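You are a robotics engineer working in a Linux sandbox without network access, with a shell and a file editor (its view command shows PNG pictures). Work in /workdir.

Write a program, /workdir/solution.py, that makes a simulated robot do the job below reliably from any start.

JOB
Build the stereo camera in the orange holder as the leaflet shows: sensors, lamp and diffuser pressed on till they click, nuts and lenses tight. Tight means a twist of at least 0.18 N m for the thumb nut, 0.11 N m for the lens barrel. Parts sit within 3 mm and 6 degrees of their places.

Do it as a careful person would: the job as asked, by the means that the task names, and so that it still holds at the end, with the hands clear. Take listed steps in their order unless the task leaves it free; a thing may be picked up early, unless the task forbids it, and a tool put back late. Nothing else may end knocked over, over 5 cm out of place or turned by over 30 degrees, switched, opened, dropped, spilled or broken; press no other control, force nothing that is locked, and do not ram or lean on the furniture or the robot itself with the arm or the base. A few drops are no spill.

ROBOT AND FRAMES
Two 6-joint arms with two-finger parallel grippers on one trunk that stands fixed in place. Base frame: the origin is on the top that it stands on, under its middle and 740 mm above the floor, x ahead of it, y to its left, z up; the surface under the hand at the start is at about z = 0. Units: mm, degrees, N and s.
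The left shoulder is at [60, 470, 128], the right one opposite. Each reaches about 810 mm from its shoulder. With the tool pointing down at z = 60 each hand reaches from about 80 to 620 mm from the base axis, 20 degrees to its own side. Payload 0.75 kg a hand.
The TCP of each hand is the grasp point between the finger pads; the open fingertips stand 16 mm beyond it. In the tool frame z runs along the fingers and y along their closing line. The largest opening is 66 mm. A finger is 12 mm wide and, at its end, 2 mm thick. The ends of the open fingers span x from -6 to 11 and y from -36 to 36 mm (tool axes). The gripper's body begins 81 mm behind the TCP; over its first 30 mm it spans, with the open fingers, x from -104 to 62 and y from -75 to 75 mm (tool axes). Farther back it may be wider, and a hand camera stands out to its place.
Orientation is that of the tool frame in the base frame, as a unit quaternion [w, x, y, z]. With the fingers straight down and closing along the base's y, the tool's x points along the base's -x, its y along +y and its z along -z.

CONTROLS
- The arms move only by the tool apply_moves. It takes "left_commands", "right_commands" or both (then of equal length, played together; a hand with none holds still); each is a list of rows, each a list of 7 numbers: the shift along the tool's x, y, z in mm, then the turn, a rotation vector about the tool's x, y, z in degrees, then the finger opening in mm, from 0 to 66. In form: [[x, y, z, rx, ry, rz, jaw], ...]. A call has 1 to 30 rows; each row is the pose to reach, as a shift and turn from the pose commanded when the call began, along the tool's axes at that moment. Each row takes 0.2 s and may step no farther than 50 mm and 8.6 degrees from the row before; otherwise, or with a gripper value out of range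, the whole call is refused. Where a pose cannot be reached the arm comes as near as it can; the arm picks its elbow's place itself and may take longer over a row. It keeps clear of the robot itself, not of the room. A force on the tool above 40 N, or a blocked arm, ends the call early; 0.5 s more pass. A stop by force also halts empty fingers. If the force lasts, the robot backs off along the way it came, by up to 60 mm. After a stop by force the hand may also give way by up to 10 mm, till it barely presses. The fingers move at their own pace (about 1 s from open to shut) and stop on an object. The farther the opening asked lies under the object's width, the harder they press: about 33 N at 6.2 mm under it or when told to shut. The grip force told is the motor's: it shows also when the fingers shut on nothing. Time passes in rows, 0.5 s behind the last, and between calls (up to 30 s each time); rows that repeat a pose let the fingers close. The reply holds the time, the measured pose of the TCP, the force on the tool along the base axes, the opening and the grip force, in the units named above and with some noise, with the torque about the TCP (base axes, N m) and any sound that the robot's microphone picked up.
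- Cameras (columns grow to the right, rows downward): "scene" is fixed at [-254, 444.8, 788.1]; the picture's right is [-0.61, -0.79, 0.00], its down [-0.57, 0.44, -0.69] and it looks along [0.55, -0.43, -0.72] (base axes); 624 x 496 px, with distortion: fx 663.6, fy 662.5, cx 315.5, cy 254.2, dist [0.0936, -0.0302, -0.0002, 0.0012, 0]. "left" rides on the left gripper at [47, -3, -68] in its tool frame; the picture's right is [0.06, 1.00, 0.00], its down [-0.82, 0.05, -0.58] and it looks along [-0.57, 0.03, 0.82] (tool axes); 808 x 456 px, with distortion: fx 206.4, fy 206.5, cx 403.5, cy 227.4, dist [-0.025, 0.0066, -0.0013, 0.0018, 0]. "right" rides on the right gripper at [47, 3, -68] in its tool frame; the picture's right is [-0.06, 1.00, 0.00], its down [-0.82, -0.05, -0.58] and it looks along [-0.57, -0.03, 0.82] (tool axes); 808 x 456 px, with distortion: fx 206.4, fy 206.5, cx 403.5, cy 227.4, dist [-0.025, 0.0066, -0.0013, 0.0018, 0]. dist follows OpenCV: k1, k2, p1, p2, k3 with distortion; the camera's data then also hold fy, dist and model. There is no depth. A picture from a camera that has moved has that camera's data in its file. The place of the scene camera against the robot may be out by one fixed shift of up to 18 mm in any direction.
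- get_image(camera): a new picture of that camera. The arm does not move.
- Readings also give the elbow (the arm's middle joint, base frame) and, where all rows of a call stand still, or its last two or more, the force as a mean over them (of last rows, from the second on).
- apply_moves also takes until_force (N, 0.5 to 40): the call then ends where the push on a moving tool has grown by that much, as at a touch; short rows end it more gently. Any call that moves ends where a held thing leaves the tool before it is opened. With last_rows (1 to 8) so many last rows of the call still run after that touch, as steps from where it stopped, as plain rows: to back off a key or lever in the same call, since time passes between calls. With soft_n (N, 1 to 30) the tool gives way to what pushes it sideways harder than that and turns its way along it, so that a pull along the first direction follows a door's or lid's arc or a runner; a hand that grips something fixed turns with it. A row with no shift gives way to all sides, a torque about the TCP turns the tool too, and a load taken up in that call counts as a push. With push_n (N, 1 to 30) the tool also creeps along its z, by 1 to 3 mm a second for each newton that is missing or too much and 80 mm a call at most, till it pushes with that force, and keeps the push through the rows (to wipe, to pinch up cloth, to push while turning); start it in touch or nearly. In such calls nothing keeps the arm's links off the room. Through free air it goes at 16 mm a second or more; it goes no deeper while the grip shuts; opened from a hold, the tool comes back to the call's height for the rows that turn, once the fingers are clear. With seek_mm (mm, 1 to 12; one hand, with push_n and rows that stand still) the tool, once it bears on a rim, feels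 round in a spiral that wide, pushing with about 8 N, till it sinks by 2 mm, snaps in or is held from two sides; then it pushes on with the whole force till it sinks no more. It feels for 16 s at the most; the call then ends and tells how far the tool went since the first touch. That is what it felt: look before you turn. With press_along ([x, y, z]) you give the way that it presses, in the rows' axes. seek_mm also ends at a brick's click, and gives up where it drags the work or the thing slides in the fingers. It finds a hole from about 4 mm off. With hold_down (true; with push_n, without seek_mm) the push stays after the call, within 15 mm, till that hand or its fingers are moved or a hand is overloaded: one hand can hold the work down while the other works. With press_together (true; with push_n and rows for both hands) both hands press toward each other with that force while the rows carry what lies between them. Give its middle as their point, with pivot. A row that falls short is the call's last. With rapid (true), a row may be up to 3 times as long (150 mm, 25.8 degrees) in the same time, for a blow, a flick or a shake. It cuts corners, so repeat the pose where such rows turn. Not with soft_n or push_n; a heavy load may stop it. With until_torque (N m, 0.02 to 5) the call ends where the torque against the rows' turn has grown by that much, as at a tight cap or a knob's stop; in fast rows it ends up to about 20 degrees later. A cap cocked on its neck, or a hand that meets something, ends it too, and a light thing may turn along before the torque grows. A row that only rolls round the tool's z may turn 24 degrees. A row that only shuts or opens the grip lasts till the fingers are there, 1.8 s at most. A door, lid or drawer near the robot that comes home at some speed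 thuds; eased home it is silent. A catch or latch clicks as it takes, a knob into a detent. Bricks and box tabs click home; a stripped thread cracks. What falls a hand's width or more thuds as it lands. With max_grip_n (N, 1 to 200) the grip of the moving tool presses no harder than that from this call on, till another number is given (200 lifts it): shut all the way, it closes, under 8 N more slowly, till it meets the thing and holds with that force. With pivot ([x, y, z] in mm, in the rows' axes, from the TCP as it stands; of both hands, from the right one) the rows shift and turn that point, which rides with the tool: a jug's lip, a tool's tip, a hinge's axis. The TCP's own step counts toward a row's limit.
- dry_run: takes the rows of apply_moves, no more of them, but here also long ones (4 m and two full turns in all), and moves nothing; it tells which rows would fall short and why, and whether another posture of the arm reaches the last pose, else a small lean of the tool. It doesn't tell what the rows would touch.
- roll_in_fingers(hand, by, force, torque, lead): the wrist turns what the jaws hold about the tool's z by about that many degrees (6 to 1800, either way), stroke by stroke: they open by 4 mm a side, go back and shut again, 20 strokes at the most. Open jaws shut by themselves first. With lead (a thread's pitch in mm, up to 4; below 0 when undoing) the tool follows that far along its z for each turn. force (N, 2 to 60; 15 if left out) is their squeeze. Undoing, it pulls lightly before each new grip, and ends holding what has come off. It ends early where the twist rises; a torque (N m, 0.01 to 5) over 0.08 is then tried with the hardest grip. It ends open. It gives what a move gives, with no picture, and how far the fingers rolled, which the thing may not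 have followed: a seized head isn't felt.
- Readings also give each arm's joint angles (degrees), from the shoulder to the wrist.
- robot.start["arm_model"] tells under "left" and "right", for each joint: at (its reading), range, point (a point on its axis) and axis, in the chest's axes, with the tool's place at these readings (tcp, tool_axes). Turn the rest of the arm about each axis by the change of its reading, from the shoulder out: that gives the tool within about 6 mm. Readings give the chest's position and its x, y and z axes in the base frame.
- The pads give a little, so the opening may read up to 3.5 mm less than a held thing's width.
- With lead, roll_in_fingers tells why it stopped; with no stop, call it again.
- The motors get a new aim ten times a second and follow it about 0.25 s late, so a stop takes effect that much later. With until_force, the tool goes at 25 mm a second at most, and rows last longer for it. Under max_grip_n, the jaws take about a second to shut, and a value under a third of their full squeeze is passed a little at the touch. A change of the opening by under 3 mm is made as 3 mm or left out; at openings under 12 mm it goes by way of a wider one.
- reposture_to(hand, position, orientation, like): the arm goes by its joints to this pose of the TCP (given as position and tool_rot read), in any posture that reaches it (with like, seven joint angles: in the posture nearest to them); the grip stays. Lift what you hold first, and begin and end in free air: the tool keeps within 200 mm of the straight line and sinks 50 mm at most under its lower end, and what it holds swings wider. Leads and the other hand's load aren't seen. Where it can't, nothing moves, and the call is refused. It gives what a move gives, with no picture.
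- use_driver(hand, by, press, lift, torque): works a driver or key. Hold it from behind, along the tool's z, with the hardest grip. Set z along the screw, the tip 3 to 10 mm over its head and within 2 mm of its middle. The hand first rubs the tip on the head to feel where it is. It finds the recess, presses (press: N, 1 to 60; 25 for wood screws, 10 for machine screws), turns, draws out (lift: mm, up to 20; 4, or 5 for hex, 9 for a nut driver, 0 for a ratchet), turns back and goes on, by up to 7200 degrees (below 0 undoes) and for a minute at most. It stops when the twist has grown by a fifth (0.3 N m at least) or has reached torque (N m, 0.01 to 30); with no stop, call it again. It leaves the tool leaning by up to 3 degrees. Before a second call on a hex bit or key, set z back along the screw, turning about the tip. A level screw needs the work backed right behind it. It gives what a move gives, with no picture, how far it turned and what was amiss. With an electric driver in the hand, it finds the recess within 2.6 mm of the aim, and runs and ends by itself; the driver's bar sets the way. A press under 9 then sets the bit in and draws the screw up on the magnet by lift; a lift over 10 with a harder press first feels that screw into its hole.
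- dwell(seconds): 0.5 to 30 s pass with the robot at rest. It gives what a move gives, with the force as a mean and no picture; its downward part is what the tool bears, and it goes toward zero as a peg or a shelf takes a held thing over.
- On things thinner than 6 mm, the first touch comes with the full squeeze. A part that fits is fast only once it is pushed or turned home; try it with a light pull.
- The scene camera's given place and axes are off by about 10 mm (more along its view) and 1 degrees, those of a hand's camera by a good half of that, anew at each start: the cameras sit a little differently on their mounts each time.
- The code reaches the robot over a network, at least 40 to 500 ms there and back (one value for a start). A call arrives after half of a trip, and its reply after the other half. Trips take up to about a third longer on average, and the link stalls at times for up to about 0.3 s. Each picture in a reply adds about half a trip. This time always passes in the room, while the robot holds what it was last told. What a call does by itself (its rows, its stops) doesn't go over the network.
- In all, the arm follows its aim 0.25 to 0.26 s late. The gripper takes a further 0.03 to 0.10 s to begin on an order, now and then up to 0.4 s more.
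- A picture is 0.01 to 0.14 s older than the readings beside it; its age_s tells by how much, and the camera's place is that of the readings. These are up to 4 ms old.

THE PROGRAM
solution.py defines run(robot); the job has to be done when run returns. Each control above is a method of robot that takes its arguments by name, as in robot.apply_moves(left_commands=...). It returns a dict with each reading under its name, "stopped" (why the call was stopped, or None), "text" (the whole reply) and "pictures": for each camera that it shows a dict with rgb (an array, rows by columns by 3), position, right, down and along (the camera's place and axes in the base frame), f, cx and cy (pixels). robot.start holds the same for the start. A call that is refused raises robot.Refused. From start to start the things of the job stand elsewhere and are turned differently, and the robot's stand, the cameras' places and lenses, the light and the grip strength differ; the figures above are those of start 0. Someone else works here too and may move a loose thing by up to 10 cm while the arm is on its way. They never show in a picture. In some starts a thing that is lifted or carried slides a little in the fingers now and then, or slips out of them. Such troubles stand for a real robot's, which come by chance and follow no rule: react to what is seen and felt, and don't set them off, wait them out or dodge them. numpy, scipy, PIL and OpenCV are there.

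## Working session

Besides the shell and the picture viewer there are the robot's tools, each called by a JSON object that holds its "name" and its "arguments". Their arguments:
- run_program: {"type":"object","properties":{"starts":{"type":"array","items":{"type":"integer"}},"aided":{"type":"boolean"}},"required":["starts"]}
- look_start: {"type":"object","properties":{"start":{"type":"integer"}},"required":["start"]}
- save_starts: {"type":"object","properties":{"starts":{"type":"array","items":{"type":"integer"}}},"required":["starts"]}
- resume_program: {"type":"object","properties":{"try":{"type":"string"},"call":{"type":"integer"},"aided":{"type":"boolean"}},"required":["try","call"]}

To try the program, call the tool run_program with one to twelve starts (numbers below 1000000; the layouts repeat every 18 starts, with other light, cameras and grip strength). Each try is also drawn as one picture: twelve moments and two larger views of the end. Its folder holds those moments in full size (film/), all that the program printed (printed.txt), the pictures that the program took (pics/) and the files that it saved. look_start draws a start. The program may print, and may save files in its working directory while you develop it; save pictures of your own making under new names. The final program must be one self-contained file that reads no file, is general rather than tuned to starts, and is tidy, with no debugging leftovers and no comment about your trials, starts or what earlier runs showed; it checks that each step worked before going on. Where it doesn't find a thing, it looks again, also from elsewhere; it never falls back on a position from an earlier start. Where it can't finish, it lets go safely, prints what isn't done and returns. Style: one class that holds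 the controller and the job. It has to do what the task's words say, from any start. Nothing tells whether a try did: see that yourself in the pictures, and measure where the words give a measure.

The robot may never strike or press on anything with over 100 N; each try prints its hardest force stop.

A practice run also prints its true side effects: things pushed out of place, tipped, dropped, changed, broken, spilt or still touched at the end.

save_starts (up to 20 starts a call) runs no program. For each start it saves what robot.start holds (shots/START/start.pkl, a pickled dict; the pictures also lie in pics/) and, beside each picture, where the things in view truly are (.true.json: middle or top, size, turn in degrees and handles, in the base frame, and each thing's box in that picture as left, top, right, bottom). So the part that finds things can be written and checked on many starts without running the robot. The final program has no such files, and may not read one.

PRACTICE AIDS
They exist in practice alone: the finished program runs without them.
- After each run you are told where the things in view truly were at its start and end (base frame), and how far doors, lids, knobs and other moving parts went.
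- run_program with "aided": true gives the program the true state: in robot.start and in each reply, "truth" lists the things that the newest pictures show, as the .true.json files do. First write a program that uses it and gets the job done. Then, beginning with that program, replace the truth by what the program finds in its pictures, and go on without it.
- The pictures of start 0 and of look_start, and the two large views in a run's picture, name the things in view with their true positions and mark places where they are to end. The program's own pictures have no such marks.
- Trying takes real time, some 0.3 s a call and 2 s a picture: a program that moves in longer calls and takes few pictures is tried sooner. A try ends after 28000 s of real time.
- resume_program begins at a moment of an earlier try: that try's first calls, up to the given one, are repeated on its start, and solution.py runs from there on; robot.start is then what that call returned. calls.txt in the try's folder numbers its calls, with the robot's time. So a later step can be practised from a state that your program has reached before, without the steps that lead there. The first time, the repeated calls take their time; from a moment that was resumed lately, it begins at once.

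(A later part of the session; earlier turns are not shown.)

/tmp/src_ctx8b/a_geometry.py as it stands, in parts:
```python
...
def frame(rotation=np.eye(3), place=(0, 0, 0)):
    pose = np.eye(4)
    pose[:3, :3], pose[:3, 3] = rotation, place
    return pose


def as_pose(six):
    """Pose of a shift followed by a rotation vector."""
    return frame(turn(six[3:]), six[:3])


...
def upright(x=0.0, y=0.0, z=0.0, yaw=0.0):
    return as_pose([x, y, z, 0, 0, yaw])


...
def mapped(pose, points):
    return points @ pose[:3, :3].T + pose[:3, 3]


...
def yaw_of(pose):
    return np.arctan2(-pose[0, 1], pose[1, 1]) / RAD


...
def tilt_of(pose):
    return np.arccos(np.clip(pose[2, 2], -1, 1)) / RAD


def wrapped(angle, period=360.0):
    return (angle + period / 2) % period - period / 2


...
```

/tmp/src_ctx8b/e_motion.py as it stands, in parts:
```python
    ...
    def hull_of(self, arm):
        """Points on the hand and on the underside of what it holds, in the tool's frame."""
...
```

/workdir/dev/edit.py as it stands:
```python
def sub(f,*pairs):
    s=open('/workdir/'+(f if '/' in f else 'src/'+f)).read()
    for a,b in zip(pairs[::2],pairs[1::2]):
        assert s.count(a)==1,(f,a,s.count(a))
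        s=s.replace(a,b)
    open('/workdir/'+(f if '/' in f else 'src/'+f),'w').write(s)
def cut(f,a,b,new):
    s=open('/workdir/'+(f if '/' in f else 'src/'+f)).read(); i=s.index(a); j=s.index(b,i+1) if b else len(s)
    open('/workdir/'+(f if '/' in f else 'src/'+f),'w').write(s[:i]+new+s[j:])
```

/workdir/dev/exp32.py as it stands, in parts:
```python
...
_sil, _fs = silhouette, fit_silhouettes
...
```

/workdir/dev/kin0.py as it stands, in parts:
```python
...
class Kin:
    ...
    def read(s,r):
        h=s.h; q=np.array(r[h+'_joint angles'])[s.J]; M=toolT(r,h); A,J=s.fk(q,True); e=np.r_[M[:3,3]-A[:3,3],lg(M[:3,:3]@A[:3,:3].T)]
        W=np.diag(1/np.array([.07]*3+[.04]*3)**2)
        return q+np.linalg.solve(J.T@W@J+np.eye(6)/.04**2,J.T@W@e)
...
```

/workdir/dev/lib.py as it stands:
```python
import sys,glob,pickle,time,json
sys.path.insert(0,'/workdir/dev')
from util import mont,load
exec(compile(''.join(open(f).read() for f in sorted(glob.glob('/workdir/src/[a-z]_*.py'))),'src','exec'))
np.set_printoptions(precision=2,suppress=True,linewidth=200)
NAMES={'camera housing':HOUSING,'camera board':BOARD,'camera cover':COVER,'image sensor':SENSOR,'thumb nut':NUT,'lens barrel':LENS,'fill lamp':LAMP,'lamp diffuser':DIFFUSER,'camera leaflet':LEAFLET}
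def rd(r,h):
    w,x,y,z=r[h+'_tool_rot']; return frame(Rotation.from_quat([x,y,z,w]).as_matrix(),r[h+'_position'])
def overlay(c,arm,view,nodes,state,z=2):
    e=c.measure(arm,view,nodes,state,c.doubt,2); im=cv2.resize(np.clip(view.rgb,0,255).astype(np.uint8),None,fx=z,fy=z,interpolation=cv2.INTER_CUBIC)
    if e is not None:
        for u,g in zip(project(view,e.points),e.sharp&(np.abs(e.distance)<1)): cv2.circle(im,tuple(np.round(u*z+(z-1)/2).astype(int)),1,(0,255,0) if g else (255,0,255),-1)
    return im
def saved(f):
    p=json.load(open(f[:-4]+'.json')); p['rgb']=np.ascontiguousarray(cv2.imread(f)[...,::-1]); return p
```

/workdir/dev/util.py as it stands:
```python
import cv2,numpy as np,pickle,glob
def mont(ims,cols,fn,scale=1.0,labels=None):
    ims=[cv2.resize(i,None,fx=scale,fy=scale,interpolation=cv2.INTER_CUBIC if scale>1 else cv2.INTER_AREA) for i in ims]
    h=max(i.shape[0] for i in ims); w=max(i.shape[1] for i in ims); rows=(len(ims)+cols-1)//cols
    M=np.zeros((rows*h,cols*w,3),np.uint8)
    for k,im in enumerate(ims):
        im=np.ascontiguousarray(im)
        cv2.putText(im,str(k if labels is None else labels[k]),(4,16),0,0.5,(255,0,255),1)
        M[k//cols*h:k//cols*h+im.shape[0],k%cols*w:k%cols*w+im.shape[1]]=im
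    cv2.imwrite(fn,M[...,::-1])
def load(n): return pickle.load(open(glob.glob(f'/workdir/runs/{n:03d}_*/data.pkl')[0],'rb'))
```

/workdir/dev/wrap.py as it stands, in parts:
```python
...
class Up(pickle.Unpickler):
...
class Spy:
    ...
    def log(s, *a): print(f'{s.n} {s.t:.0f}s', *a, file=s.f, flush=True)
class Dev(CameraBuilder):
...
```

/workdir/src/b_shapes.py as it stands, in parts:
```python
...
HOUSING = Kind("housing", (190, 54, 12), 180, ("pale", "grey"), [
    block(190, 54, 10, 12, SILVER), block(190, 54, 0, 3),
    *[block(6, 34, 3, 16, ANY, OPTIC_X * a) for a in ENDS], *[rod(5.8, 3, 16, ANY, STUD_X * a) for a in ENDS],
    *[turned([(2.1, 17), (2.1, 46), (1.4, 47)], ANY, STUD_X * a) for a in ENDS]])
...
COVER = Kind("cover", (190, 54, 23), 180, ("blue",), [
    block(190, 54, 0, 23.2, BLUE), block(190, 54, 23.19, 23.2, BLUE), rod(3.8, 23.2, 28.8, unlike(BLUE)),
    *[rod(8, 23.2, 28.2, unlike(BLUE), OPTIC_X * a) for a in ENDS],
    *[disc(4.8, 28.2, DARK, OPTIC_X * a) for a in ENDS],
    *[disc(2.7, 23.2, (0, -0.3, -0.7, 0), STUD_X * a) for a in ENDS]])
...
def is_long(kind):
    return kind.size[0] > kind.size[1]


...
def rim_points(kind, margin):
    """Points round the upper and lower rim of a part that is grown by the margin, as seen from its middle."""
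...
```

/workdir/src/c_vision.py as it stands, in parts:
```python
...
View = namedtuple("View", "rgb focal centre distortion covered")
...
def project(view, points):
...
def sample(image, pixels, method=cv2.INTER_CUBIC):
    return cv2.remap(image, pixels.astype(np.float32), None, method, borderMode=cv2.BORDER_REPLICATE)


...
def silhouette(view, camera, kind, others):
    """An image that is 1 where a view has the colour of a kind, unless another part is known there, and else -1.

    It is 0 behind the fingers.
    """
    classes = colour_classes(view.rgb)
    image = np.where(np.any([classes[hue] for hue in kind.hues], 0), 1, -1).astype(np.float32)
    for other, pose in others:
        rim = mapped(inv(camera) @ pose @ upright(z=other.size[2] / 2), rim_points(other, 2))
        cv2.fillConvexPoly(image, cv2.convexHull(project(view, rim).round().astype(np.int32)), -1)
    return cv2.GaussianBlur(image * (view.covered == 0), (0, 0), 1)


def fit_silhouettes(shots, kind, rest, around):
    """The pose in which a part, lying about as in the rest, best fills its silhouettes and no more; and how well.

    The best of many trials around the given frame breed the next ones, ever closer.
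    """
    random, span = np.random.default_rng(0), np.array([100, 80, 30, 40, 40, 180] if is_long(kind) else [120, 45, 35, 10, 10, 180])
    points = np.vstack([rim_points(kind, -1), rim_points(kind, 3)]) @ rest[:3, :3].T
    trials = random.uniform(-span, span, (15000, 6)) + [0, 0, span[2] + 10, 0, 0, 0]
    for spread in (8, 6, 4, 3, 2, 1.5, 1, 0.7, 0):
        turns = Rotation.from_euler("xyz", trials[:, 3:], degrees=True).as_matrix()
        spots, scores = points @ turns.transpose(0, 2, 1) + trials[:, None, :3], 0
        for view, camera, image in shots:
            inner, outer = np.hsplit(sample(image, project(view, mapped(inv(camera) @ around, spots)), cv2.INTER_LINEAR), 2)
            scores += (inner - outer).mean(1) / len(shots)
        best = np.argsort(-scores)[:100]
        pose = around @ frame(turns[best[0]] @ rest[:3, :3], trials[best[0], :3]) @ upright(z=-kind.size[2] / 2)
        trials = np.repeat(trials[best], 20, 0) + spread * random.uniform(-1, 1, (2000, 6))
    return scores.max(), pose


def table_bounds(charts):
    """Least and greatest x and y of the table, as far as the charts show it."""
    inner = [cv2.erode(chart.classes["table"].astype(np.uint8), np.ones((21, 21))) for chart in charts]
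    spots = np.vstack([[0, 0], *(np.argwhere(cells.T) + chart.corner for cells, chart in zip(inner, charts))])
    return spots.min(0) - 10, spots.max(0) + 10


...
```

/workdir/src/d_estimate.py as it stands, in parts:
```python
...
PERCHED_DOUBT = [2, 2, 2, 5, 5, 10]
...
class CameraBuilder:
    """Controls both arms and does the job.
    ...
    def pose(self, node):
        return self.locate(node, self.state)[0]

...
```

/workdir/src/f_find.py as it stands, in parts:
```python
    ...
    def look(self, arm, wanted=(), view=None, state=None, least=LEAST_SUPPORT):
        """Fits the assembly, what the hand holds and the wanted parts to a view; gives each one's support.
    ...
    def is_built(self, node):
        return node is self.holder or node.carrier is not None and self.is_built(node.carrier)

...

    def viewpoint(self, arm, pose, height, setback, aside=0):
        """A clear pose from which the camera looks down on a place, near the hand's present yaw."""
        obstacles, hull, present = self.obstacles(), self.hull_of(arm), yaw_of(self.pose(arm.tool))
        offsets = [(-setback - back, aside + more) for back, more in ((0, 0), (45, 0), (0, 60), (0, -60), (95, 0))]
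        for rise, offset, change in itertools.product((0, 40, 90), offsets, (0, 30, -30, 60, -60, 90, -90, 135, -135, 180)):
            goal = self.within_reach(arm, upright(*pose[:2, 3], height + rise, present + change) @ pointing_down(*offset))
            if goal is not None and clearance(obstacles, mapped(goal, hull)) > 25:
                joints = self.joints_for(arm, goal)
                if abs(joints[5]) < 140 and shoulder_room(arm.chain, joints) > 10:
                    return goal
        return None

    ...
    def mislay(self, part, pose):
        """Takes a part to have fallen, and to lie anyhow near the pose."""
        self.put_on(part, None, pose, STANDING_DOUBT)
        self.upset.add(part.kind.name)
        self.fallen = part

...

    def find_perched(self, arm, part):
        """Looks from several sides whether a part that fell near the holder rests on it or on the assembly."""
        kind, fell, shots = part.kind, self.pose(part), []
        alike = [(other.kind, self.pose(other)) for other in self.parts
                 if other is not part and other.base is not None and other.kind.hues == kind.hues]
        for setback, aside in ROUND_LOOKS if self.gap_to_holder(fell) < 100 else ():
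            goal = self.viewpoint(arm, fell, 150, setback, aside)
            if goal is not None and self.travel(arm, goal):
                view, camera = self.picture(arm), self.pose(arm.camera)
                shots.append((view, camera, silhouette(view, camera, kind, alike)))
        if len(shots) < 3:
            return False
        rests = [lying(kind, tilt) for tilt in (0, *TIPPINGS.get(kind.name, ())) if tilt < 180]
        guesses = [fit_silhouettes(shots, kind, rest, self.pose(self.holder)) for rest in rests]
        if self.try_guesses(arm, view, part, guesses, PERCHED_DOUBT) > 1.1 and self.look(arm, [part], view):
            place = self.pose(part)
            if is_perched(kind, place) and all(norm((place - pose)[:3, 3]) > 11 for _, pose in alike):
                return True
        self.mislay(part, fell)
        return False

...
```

```bash
cd /workdir; cat > dev/tp1.py <<'E'
import sys,os; sys.path.insert(0,'/workdir/dev')
from lib import *
exec(open('/workdir/dev/wrap.py').read())
def case(run,n):
    d=glob.glob(f'/workdir/runs/{run}')[0]
    c=Dev.__new__(Dev); c.__dict__.update(Up(open(f'{d}/{n}.pkl','rb')).load()); shots,truth,fell,hand,k=pickle.load(open(f'{d}/view{n:04d}.pkl','rb'))
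    c.part=c.parts[k]; c.arm=c.arms[hand=='right']; c.shots=[(View(*v),cam) for v,cam in shots]; c.truth_=truth; c.fell=fell; c.__class__=CameraBuilder
    return c
if __name__=='__main__':
    ims=[]
    for a in sys.argv[1:]:
        c=case('055_start'+a.split(':')[0],int(a.split(':')[1]))
        alike=[(o.kind,c.pose(o)) for o in c.parts if o is not c.part and o.base is not None and o.kind.hues==c.part.kind.hues]
        for v,cam in c.shots[::3]:
            u=project(v,mapped(inv(cam),c.pose(c.holder)[:3,3]+[0,0,20])).astype(int); x=max(u[0]-130,0); y=max(u[1]-100,0)
            s=silhouette(v,cam,c.part.kind,alike)
            ims+=[np.clip(v.rgb,0,255).astype(np.uint8)[y:y+200,x:x+260],np.dstack([(s*120+128).astype(np.uint8)]*3)[y:y+200,x:x+260]]
    mont(ims,4,'/workdir/v/a.png')
E
python3 dev/tp1.py 120:54 125:54 124:369 122:559
```

```text
(no output)
```

View /workdir/v/a.png

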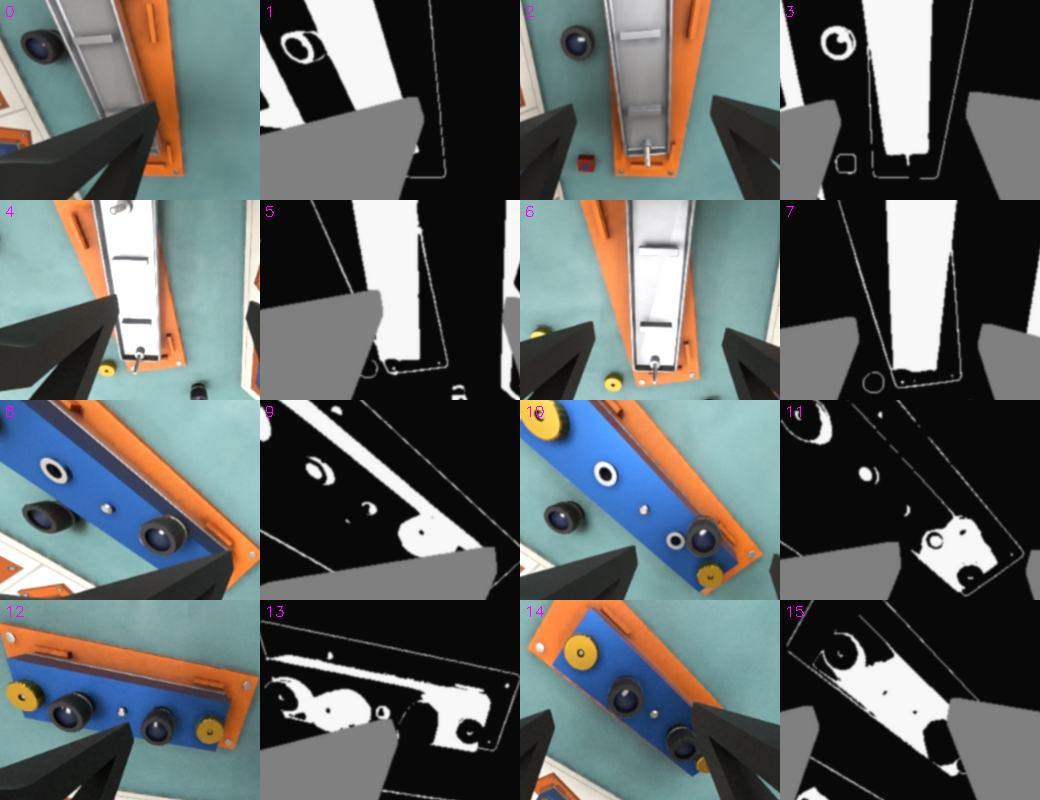

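```bash
cd /workdir; cat > dev/tp2.py <<'E'
from tp1 import *
import tp1,re
class T(CameraBuilder):
    def viewpoint(s,*a,**k): s.k+=1; return 1 if s.k<len(s.shots) else None
    def travel(s,*a): return True
    def picture(s,arm): return s.shots[s.k][0]
    def pose(s,node): return s.shots[min(s.k,len(s.shots)-1)][1] if node is s.arm.camera and sys._getframe(1).f_code.co_name=='find_perched' else CameraBuilder.pose(s,node)
    def try_guesses(s,arm,view,part,guesses,doubt):
        s.g=[(round(float(m),2),s.desc(p)) for m,p in guesses]; r=CameraBuilder.try_guesses(s,arm,view,part,guesses,doubt); s.sum=round(float(r),2); return r
    def desc(s,p): return f"{mapped(inv(s.pose(s.holder))@p,np.array([0,0,max(q.starts[:,2].max() for q in s.part.kind.solids)/2])).round().astype(int)} t{tilt_of(p):.0f}"
pat=sys.argv[1]; kinds=sys.argv[2:]; last=None
for f in sorted(glob.glob(f'/workdir/runs/{pat}*/view*.pkl')):
    run,n=f.split('/')[-2],int(f[-8:-4]); c=case(run,n); part=c.part
    if kinds and part.kind.name not in kinds and kinds!=['-v']: continue
    line=next(l for l in open(f'/workdir/runs/{run}/log.txt') if l.startswith(f'{n} ') and 'PERCH' in l); true=re.sub(r'\.|  +',' ',line.split('true')[-1].strip())
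    if (run,true[:12])==last: continue
    last=run,true[:12]; c.__class__=T; c.k=-1; c.mislay(part,c.fell); part.support=0; c.sum=0; c.g=[]
    r=c.find_perched(c.arm,part)
    print(run[-3:],n,part.kind.name,'true',true,'|',r,c.desc(c.pose(part)) if r else '',c.sum,round(part.support,2),'|',*[f'{m} {d}' for m,d in c.g][:3])
E
python3 dev/tp2.py 055 housing
```

```text
120 54 housing true [-26  -8  41 ] t0 | True [-28 -12  39] t1 1.74 0.86 | 0.88 [-26  -9  38] t5 0.64 [-26  -1  29] t132 0.83 [-28 -13   1] t171
125 54 housing true [ 8  -8  41 ] t0 | True [10 -8 40] t1 1.83 0.87 | 0.96 [ 5 -8 36] t5 0.68 [10  3 13] t139 0.89 [10 -4  5] t165
```

```bash
cd /workdir; python3 - <<'E'
import sys; sys.path.insert(0,'/workdir/dev')
from edit import *
cut('c_vision.py','def fit_silhouettes(','def table_bounds(','''def fit_silhouettes(shots, kind, rest, holder, deck):
    """How well, and in what pose, a part that lies about as in the rest best fills its silhouettes and no more.

    The best of many trials over the holder breed the next ones, ever closer. None may sink into the
    assembly, whose top is at the height of the deck.
    """
    random, span = np.random.default_rng(0), np.array([120, 80, 35, 40, 40, 180] if is_long(kind) else [120, 50, 35, 25, 25, 180])
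    points = np.vstack([rim_points(kind, -1), rim_points(kind, 3)]) @ rest[:3, :3].T
    trials = random.uniform(-span, span, (15000, 6)) + [0, 0, 45, 0, 0, 0]
    for spread in (8, 6, 4, 3, 2, 1.5, 1, 0.7, 0):
        turns = Rotation.from_euler("xyz", trials[:, 3:], degrees=True).as_matrix()
        spots = points @ turns.transpose(0, 2, 1) + trials[:, None, :3]
        floor = deck * np.all(np.abs(trials[:, :2]) < np.array(HOUSING.size[:2]) / 2, axis=1)
        scores = -0.1 * np.maximum(floor + min(kind.size) / 2 - 2 - trials[:, 2], 0) - 0.15 * norm(trials[:, 3:5] / span[3], axis=1)
        for view, camera, image in shots:
            inner, outer = np.hsplit(sample(image, project(view, mapped(inv(camera) @ holder, spots)), cv2.INTER_LINEAR), 2)
            scores += (inner - outer).mean(1) / len(shots)
        best = np.argsort(-scores)[:100]
        pose = holder @ frame(turns[best[0]] @ rest[:3, :3], trials[best[0], :3]) @ upright(z=-kind.size[2] / 2)
        trials = np.repeat(trials[best], 20, 0) + spread * random.uniform(-1, 1, (2000, 6))
    return scores.max(), pose


''')
sub('c_vision.py','''    image = np.where(np.any([classes[hue] for hue in kind.hues], 0), 1, -1).astype(np.float32)
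''','''    shown = np.any([classes[hue] for hue in kind.hues], 0) & (classes["blue"] == (kind is COVER))
    image = np.where(shown, 1, -1).astype(np.float32)
''')
sub('f_find.py','''        guesses = [fit_silhouettes(shots, kind, rest, self.pose(self.holder)) for rest in rests]
''','''        deck = max(self.pose(node)[2, 3] + node.kind.size[2] for node in [self.holder, *self.parts]
                   if self.is_built(node) and is_long(node.kind))
        guesses = [fit_silhouettes(shots, kind, rest, holder, deck) for rest in rests]
''','kind, fell, shots = part.kind, self.pose(part), []','kind, fell, holder, shots = part.kind, self.pose(part), self.pose(self.holder), []',
'self.viewpoint(arm, fell, 150, setback, aside)','self.viewpoint(arm, fell, 150, setback, aside, wrapped(yaw_of(holder) + 90, 180))',
'def viewpoint(self, arm, pose, height, setback, aside=0):','def viewpoint(self, arm, pose, height, setback, aside=0, yaw=None):',
'''near the hand's present yaw."""
        obstacles, hull, present = self.obstacles(), self.hull_of(arm), yaw_of(self.pose(arm.tool))
''','''near the yaw or the hand's present one."""
        obstacles, hull, yaw = self.obstacles(), self.hull_of(arm), yaw_of(self.pose(arm.tool)) if yaw is None else yaw
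''','present + change','yaw + change')
sub('dev/exp32.py','def fit_silhouettes(shots, kind, rest, around):\n    r = _fs(shots, kind, rest, around);','def fit_silhouettes(shots, *a):\n    r = _fs(shots, *a);')
E
python3 dev/tp2.py 055
```

```text
120 54 housing true [-26  -8  41 ] t0 | True [-28 -12  39] t1 1.79 0.9 | 0.89 [-26 -12  39] t3 0.58 [-24 -11  39] t97 0.67 [-28  -2   7] t146
121 102 sensor true [ -7  121  7 ] t180 | False  0.29 0 | 0.17 [-92   4  96] t0 0.18 [-56 -40  17] t90
121 147 sensor true [-7  89  11 ] t90 | False  0.18 0 | 0.17 [ 44 -30  90] t0 0.18 [ 41 -34  84] t90
121 251 sensor true [32  95  11 ] t90 | False  0.35 0 | 0.13 [ -8 -22  63] t0 0.16 [ 98 -23  73] t90
121 349 sensor true [ 3  11  46 ] t0 | True [ 1  5 42] t15 1.9 0.83 | 1.05 [ 1  5 41] t18 0.97 [ 1  6 43] t103
121 429 cover true [ 1  4  37 ] t0 | True [ 1  0 36] t1 1.66 0.94 | 0.73 [-2  2 40] t11 0.55 [-1 18 45] t81
121 467 cover true [ 9  -15  42 ] t28 | False  0.77 0 | 0.77 [  5 -17  46] t11 0.54 [ 3 -1 63] t84
121 487 cover true [ 8  -15  42 ] t28 | True [  7 -22  41] t10 1.3 0.56 | 0.75 [  4 -19  45] t4 0.55 [  3 -30  50] t96
122 199 nut true [ 7  23  51 ] t0 | True [ 5 20 49] t18 1.94 0.92 | 1.03 [ 5 20 49] t20 1.05 [ 3 21 53] t88
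122 311 nut true [-79  13  56 ] t29 | True [-81  14  60] t27 1.95 0.88 | 1.08 [-81  14  60] t26 1.03 [-82  13  57] t93
122 325 nut true [-69  18  51 ] t0 | True [-71  16  49] t14 1.86 0.92 | 0.98 [-70  15  49] t18 0.99 [-72  17  50] t86
122 365 nut true [ 3  -11  54 ] t17 | True [  1 -14  50] t4 1.68 0.86 | 0.87 [  1 -14  50] t7 0.97 [ -1 -13  55] t94
122 379 nut true [ -1  -19  51 ] t0 | True [ -3 -22  49] t15 2.09 1.0 | 1.09 [ -4 -22  49] t16 1.06 [ -4 -21  52] t91
122 559 lens true [-33  1  62 ] t0 | True [-35  -1  61] t4 1.72 0.72 | 1.0 [-35  -1  60] t8 0.83 [-36  -3  60] t90
122 614 lens true [-32  1  62 ] t0 | True [-36   0  62] t3 1.96 0.94 | 1.02 [-36  -1  62] t7 0.76 [-38  -2  62] t91
122 653 lens true [-575  -12  14 ] t90 | False  0.36 0 | 0.26 [83 -1 59] t0 0.35 [-36  55  62] t66
123 105 board true [-19  -1  48 ] t17 | True [-20  -5  47] t17 2.16 0.96 | 1.2 [-20  -5  45] t17
123 143 board true [14  7  32 ] t0 | True [13  3 31] t2 2.14 0.91 | 1.22 [13  3 28] t2
123 182 board true [-11  23  31 ] t11 | True [-12  18  31] t10 2.11 0.9 | 1.21 [-12  17  29] t5
123 311 cover true [ 33  -32  38 ] t34 | False  1.3 0.44 | 0.82 [ 32 -34  28] t9 0.57 [ 32 -29  20] t121
123 325 cover true [ 34  -29  39 ] t36 | False  0.86 0 | 0.6 [ 32 -33  38] t11 0.41 [ 28 -26  36] t97
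123 348 cover true [ 40  -77  15 ] t179 | True [ 39 -82  20] t1 1.71 0.64 | 1.06 [ 39 -82  18] t5 0.59 [ 37 -85  20] t47
123 373 cover true [ 40  -76  15 ] t179 | True [ 39 -82  20] t2 1.64 0.64 | 1.0 [ 38 -83  18] t2 0.49 [ 39 -85  13] t47
123 403 cover true [ 41  -77  15 ] t179 | False  1.46 0.54 | 0.91 [ 38 -83  17] t1 0.65 [ 43 -66  38] t89
124 369 lens true [44  24  59 ] t0 | True [48 23 57] t7 1.67 0.77 | 0.92 [47 25 56] t8 0.82 [49 28 61] t92
124 432 lens true [ -32  -137  14 ] t90 | False  0.44 0 | 0.3 [84 -1 60] t1 0.29 [86  0 58] t91
124 444 lens true [ -32  -136  14 ] t90 | False  0.87 0 | 0.31 [ 68 -37  27] t1 0.48 [ 69 -41  31] t89
125 54 housing true [ 8  -8  41 ] t0 | True [10 -8 41] t1 1.9 0.89 | 1.01 [ 7 -8 38] t2 0.58 [12 28 44] t83 0.71 [10 -3  8] t161
```

```bash
cd /workdir; python3 - <<'E'
import sys; sys.path.insert(0,'/workdir/dev')
from edit import *
sub('c_vision.py','[120, 50, 35, 25, 25, 180]','[120, 50, 35, 5, 5, 180]')
sub('f_find.py','''        guesses = [fit_silhouettes(shots, kind, rest, holder, deck) for rest in rests]
        if self.try_guesses(arm, view, part, guesses, PERCHED_DOUBT) > 1.1 and self.look(arm, [part], view):
''','''        fits = [fit_silhouettes(shots, kind, rest, holder, deck) for rest in rests]
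        middle = upright(z=kind.size[2] / 2)
        guesses = [(score, pose @ middle @ as_pose([0, 0, 0, roll, 0, 0]) @ inv(middle))
                   for score, pose in fits if score > 0.55 for roll in ((0, 15, -15, 30, -30) if is_long(kind) else (0,))]
        if guesses and self.try_guesses(arm, view, part, guesses, PERCHED_DOUBT) and self.look(arm, [part], view):
''')
E
sed -i "s/\[f'{m} {d}' for m,d in c.g\]\[:3\]/sorted({m for m,d in c.g})/" dev/tp2.py; python3 dev/tp2.py 055 cover nut sensor lens | grep -v "False  0 0"
```

```text
121 349 sensor true [ 3  11  46 ] t0 | True [ 1  7 42] t1 1.82 0.9 | 0.91 0.92
121 429 cover true [ 1  4  37 ] t0 | True [ 1  0 36] t1 1.66 0.94 | 0.55 0.73
121 467 cover true [ 9  -15  42 ] t28 | True [  7 -19  42] t27 1.65 0.87 | 0.77
121 487 cover true [ 8  -15  42 ] t28 | True [  7 -19  42] t27 1.71 0.95 | 0.75
122 199 nut true [ 7  23  51 ] t0 | True [ 3 21 50] t2 1.83 0.86 | 1.0 1.09
122 311 nut true [-79  13  56 ] t29 | True [-81  13  52] t8 1.65 0.64 | 0.93 1.02
122 325 nut true [-69  18  51 ] t0 | True [-72  17  51] t1 1.82 0.89 | 0.92 0.99
122 365 nut true [ 3  -11  54 ] t17 | True [  1 -14  50] t4 1.63 0.86 | 0.84 0.96
122 379 nut true [ -1  -19  51 ] t0 | True [ -4 -21  49] t2 2.0 0.96 | 1.04 1.07
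122 559 lens true [-33  1  62 ] t0 | True [-36   0  61] t1 1.65 0.79 | 0.82 0.87
122 614 lens true [-32  1  62 ] t0 | True [-36   0  62] t1 1.88 0.95 | 0.75 0.93
123 311 cover true [ 33  -32  38 ] t34 | True [ 33 -37  37] t34 1.65 0.83 | 0.57 0.82
123 325 cover true [ 34  -29  39 ] t36 | True [ 33 -34  38] t36 1.45 0.85 | 0.6
123 348 cover true [ 40  -77  15 ] t179 | True [ 39 -82  20] t1 1.71 0.64 | 0.59 1.06
123 373 cover true [ 40  -76  15 ] t179 | True [ 39 -82  20] t2 1.64 0.64 | 1.0
123 403 cover true [ 41  -77  15 ] t179 | False  1.49 0.58 | 0.65 0.91
124 369 lens true [44  24  59 ] t0 | True [46 24 57] t1 1.56 0.71 | 0.81 0.85
```

```bash
cd /workdir; ls; wc -l src/*.py; cat build.sh; cat dev/exp32.py; cat dev/drops.sh; cat dev/brief.sh
```

```text
__pycache__
build.sh
dev
pics
runs
shots
solution.py
src
start0
v
  210 src/a_geometry.py
  213 src/b_shapes.py
  288 src/c_vision.py
  224 src/d_estimate.py
  170 src/e_motion.py
  247 src/f_find.py
   99 src/g_pick.py
  119 src/h_place.py
  119 src/i_fix.py
  157 src/j_job.py
 1846 total
#!/bin/bash
cd /workdir; cat src/[a-z]_*.py "$@" > solution.py; python3 -m py_compile solution.py
ATTEMPTS = 8
class Abort(Exception): pass
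_sil, _fs = silhouette, fit_silhouettes
LAST = {}
def fit_silhouettes(shots, *a):
    r = _fs(shots, *a); LAST['shots'] = shots; LAST.setdefault('sc', []).append(round(float(r[0]), 2)); return r
class Drop(Dev):
    def lower(s, job):
        if s.left.get(s.task, 0) <= 0: return Dev.lower(s, job)
        s.left[s.task] -= 1; s.job = job; arm, part = job.arm, job.part; rng = s.rng; s.searches = 0; s.drops += 1
        if rng.random() < 0.15:
            s.glide(arm, s.goal_for(job, job.step.entry + 3), pace=5); s.check_hold(arm, part); s.nudge(arm, s.goal_for(job, job.step.entry + 3), up=2); how = 'guide'
        else:
            for _ in range(30):
                x, y, yaw = rng.uniform(-1, 1, 3) * ([25, 20, 20] if is_long(part.kind) else [85, 22, 30])
                spot = s.pose(s.holder) @ upright(x, y); here = s.pose(arm.tool)
                goal = upright(*spot[:2, 3], rng.uniform(max(here[2, 3] - 15, 85), 115), yaw) @ frame(here[:3, :3])
                if s.joints_for(arm, goal) is not None and clearance(s.obstacles(), mapped(goal, s.hull_of(arm))) > 4: break
            s.travel(arm, goal); how = f'at {x:.0f} {y:.0f} {yaw:.0f} z{goal[2, 3]:.0f}'
        s.set_jaw(arm, min(arm.width + 10, 66)); s.glide(arm, s.above(arm, s.pose(arm.tool), 130), pace=8); s.set_jaw(arm, 0)
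        s.picture(arm); s.log('DROP', part.kind.name, how, s.rel(part)); s.mark('dropped'); return False
    def rel(s, part):
        H = inv(s.pose(s.holder))
        built = [s.pose(p)[:3, 3] + [0, 0, p.kind.size[2] / 2] for p in s.parts if s.is_built(p) and p.kind is part.kind]
        T = [t for t in s.robot.truth if part.kind.name in t['name'] and (part.kind is not LAMP or 'fill' in t['name']) and all(norm(t['centre'] - b) > 5 for b in built)]
        if not T: return 'unseen'
        t = min(T, key=lambda t: s.gap_to_holder(upright(*t['centre'])))
        return f"true {mapped(H, np.array(t['centre'])).round()} t{t['tilt']}"
    def find_perched(s, arm, part):
        LAST.clear(); fell = s.pose(part); r = Dev.find_perched(s, arm, part); p = s.pose(part)
        if not LAST: return r
        s.mark('perch'); pickle.dump(([(tuple(v), c) for v, c, _ in LAST['shots']], s.robot.truth, fell, arm.hand, [q is part for q in s.parts].index(True)), open(f'view{s.robot.n:04d}.pkl', 'wb'))
        s.log('PERCH', r, LAST['sc'], *([mapped(inv(s.pose(s.holder)) @ p, np.array([0, 0, (max(q.starts[:, 2].max() for q in part.kind.solids)) / 2])).round(), f't{tilt_of(p):.0f}', round(getattr(part, 'support', 0), 2)] if r else []), s.rel(part)); return r
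    def search(s, kind):
        s.searches += not s.loose(kind)
        if s.searches > 1: raise Abort
        return Dev.search(s, kind)
    def carry_out(s, step, place):
        s.searches = 0
        while True:
            s.drops = 0; r = Dev.carry_out(s, step, place)
            if r or not s.drops: break
        s.log('TASK', s.task, r)
        if s.task >= max(s.left): raise Abort
        return r
PLAN = [{0: 3, 1: 3}, {2: 2, 3: 2, 4: 2}, {5: 1, 6: 2, 8: 2}, {1: 3, 4: 3}, {7: 1, 9: 3, 10: 3}, {0: 2, 3: 3, 6: 2, 10: 2}]
def run(robot):
    import traceback
    c = Drop(robot); seed = int(os.getcwd().split('start')[-1]); c.rng = np.random.default_rng(seed); c.left = dict(PLAN[seed % 6])
    try: c.build(); c.log('END')
    except Abort: c.log('ABORT'); print('ABORT')
    except Exception: c.log('CRASH', traceback.format_exc()[-1500:]); print('DEV CRASH')
#!/bin/bash
for d in /workdir/runs/$1*; do echo == $(basename $d); grep -E "DROP|PERCH|TASK|s pick.*False|ABORT|CRASH" $d/log.txt | awk '/DROP/{f=1} f' | sed -E 's/F\[.*//; s/\[[^]]*\] grip/grip/; s/\. / /g; s/\.\]/]/g; s/  +/ /g; s/^([0-9]+) [0-9]+s/\1/; s/ at -?[0-9]+ -?[0-9]+ -?[0-9]+ z[0-9]+//; s/ -> False//' | cut -c1-100 | head -${N:-40} | tr '\n' ';' | sed 's/;\([0-9]* DROP\)/\n\1/g'; echo; done
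#!/bin/bash
# brief.sh run : key events of each start
for d in /workdir/runs/$1*; do echo "== $(basename $d) $(tail -1 $d/printed.txt | cut -c1-100) $(tail -1 $d/log.txt | cut -c1-30)"; grep -E -A${A:-0} --no-group-separator -e "${2:--> False|SLID|\*|CRASH|tighten False|bring_near|lowered False|seated False}" $d/log.txt | grep -v "'snap'\|torque grew\|twist against" | cut -c1-${W:-150} | head -${N:-30}; done
```

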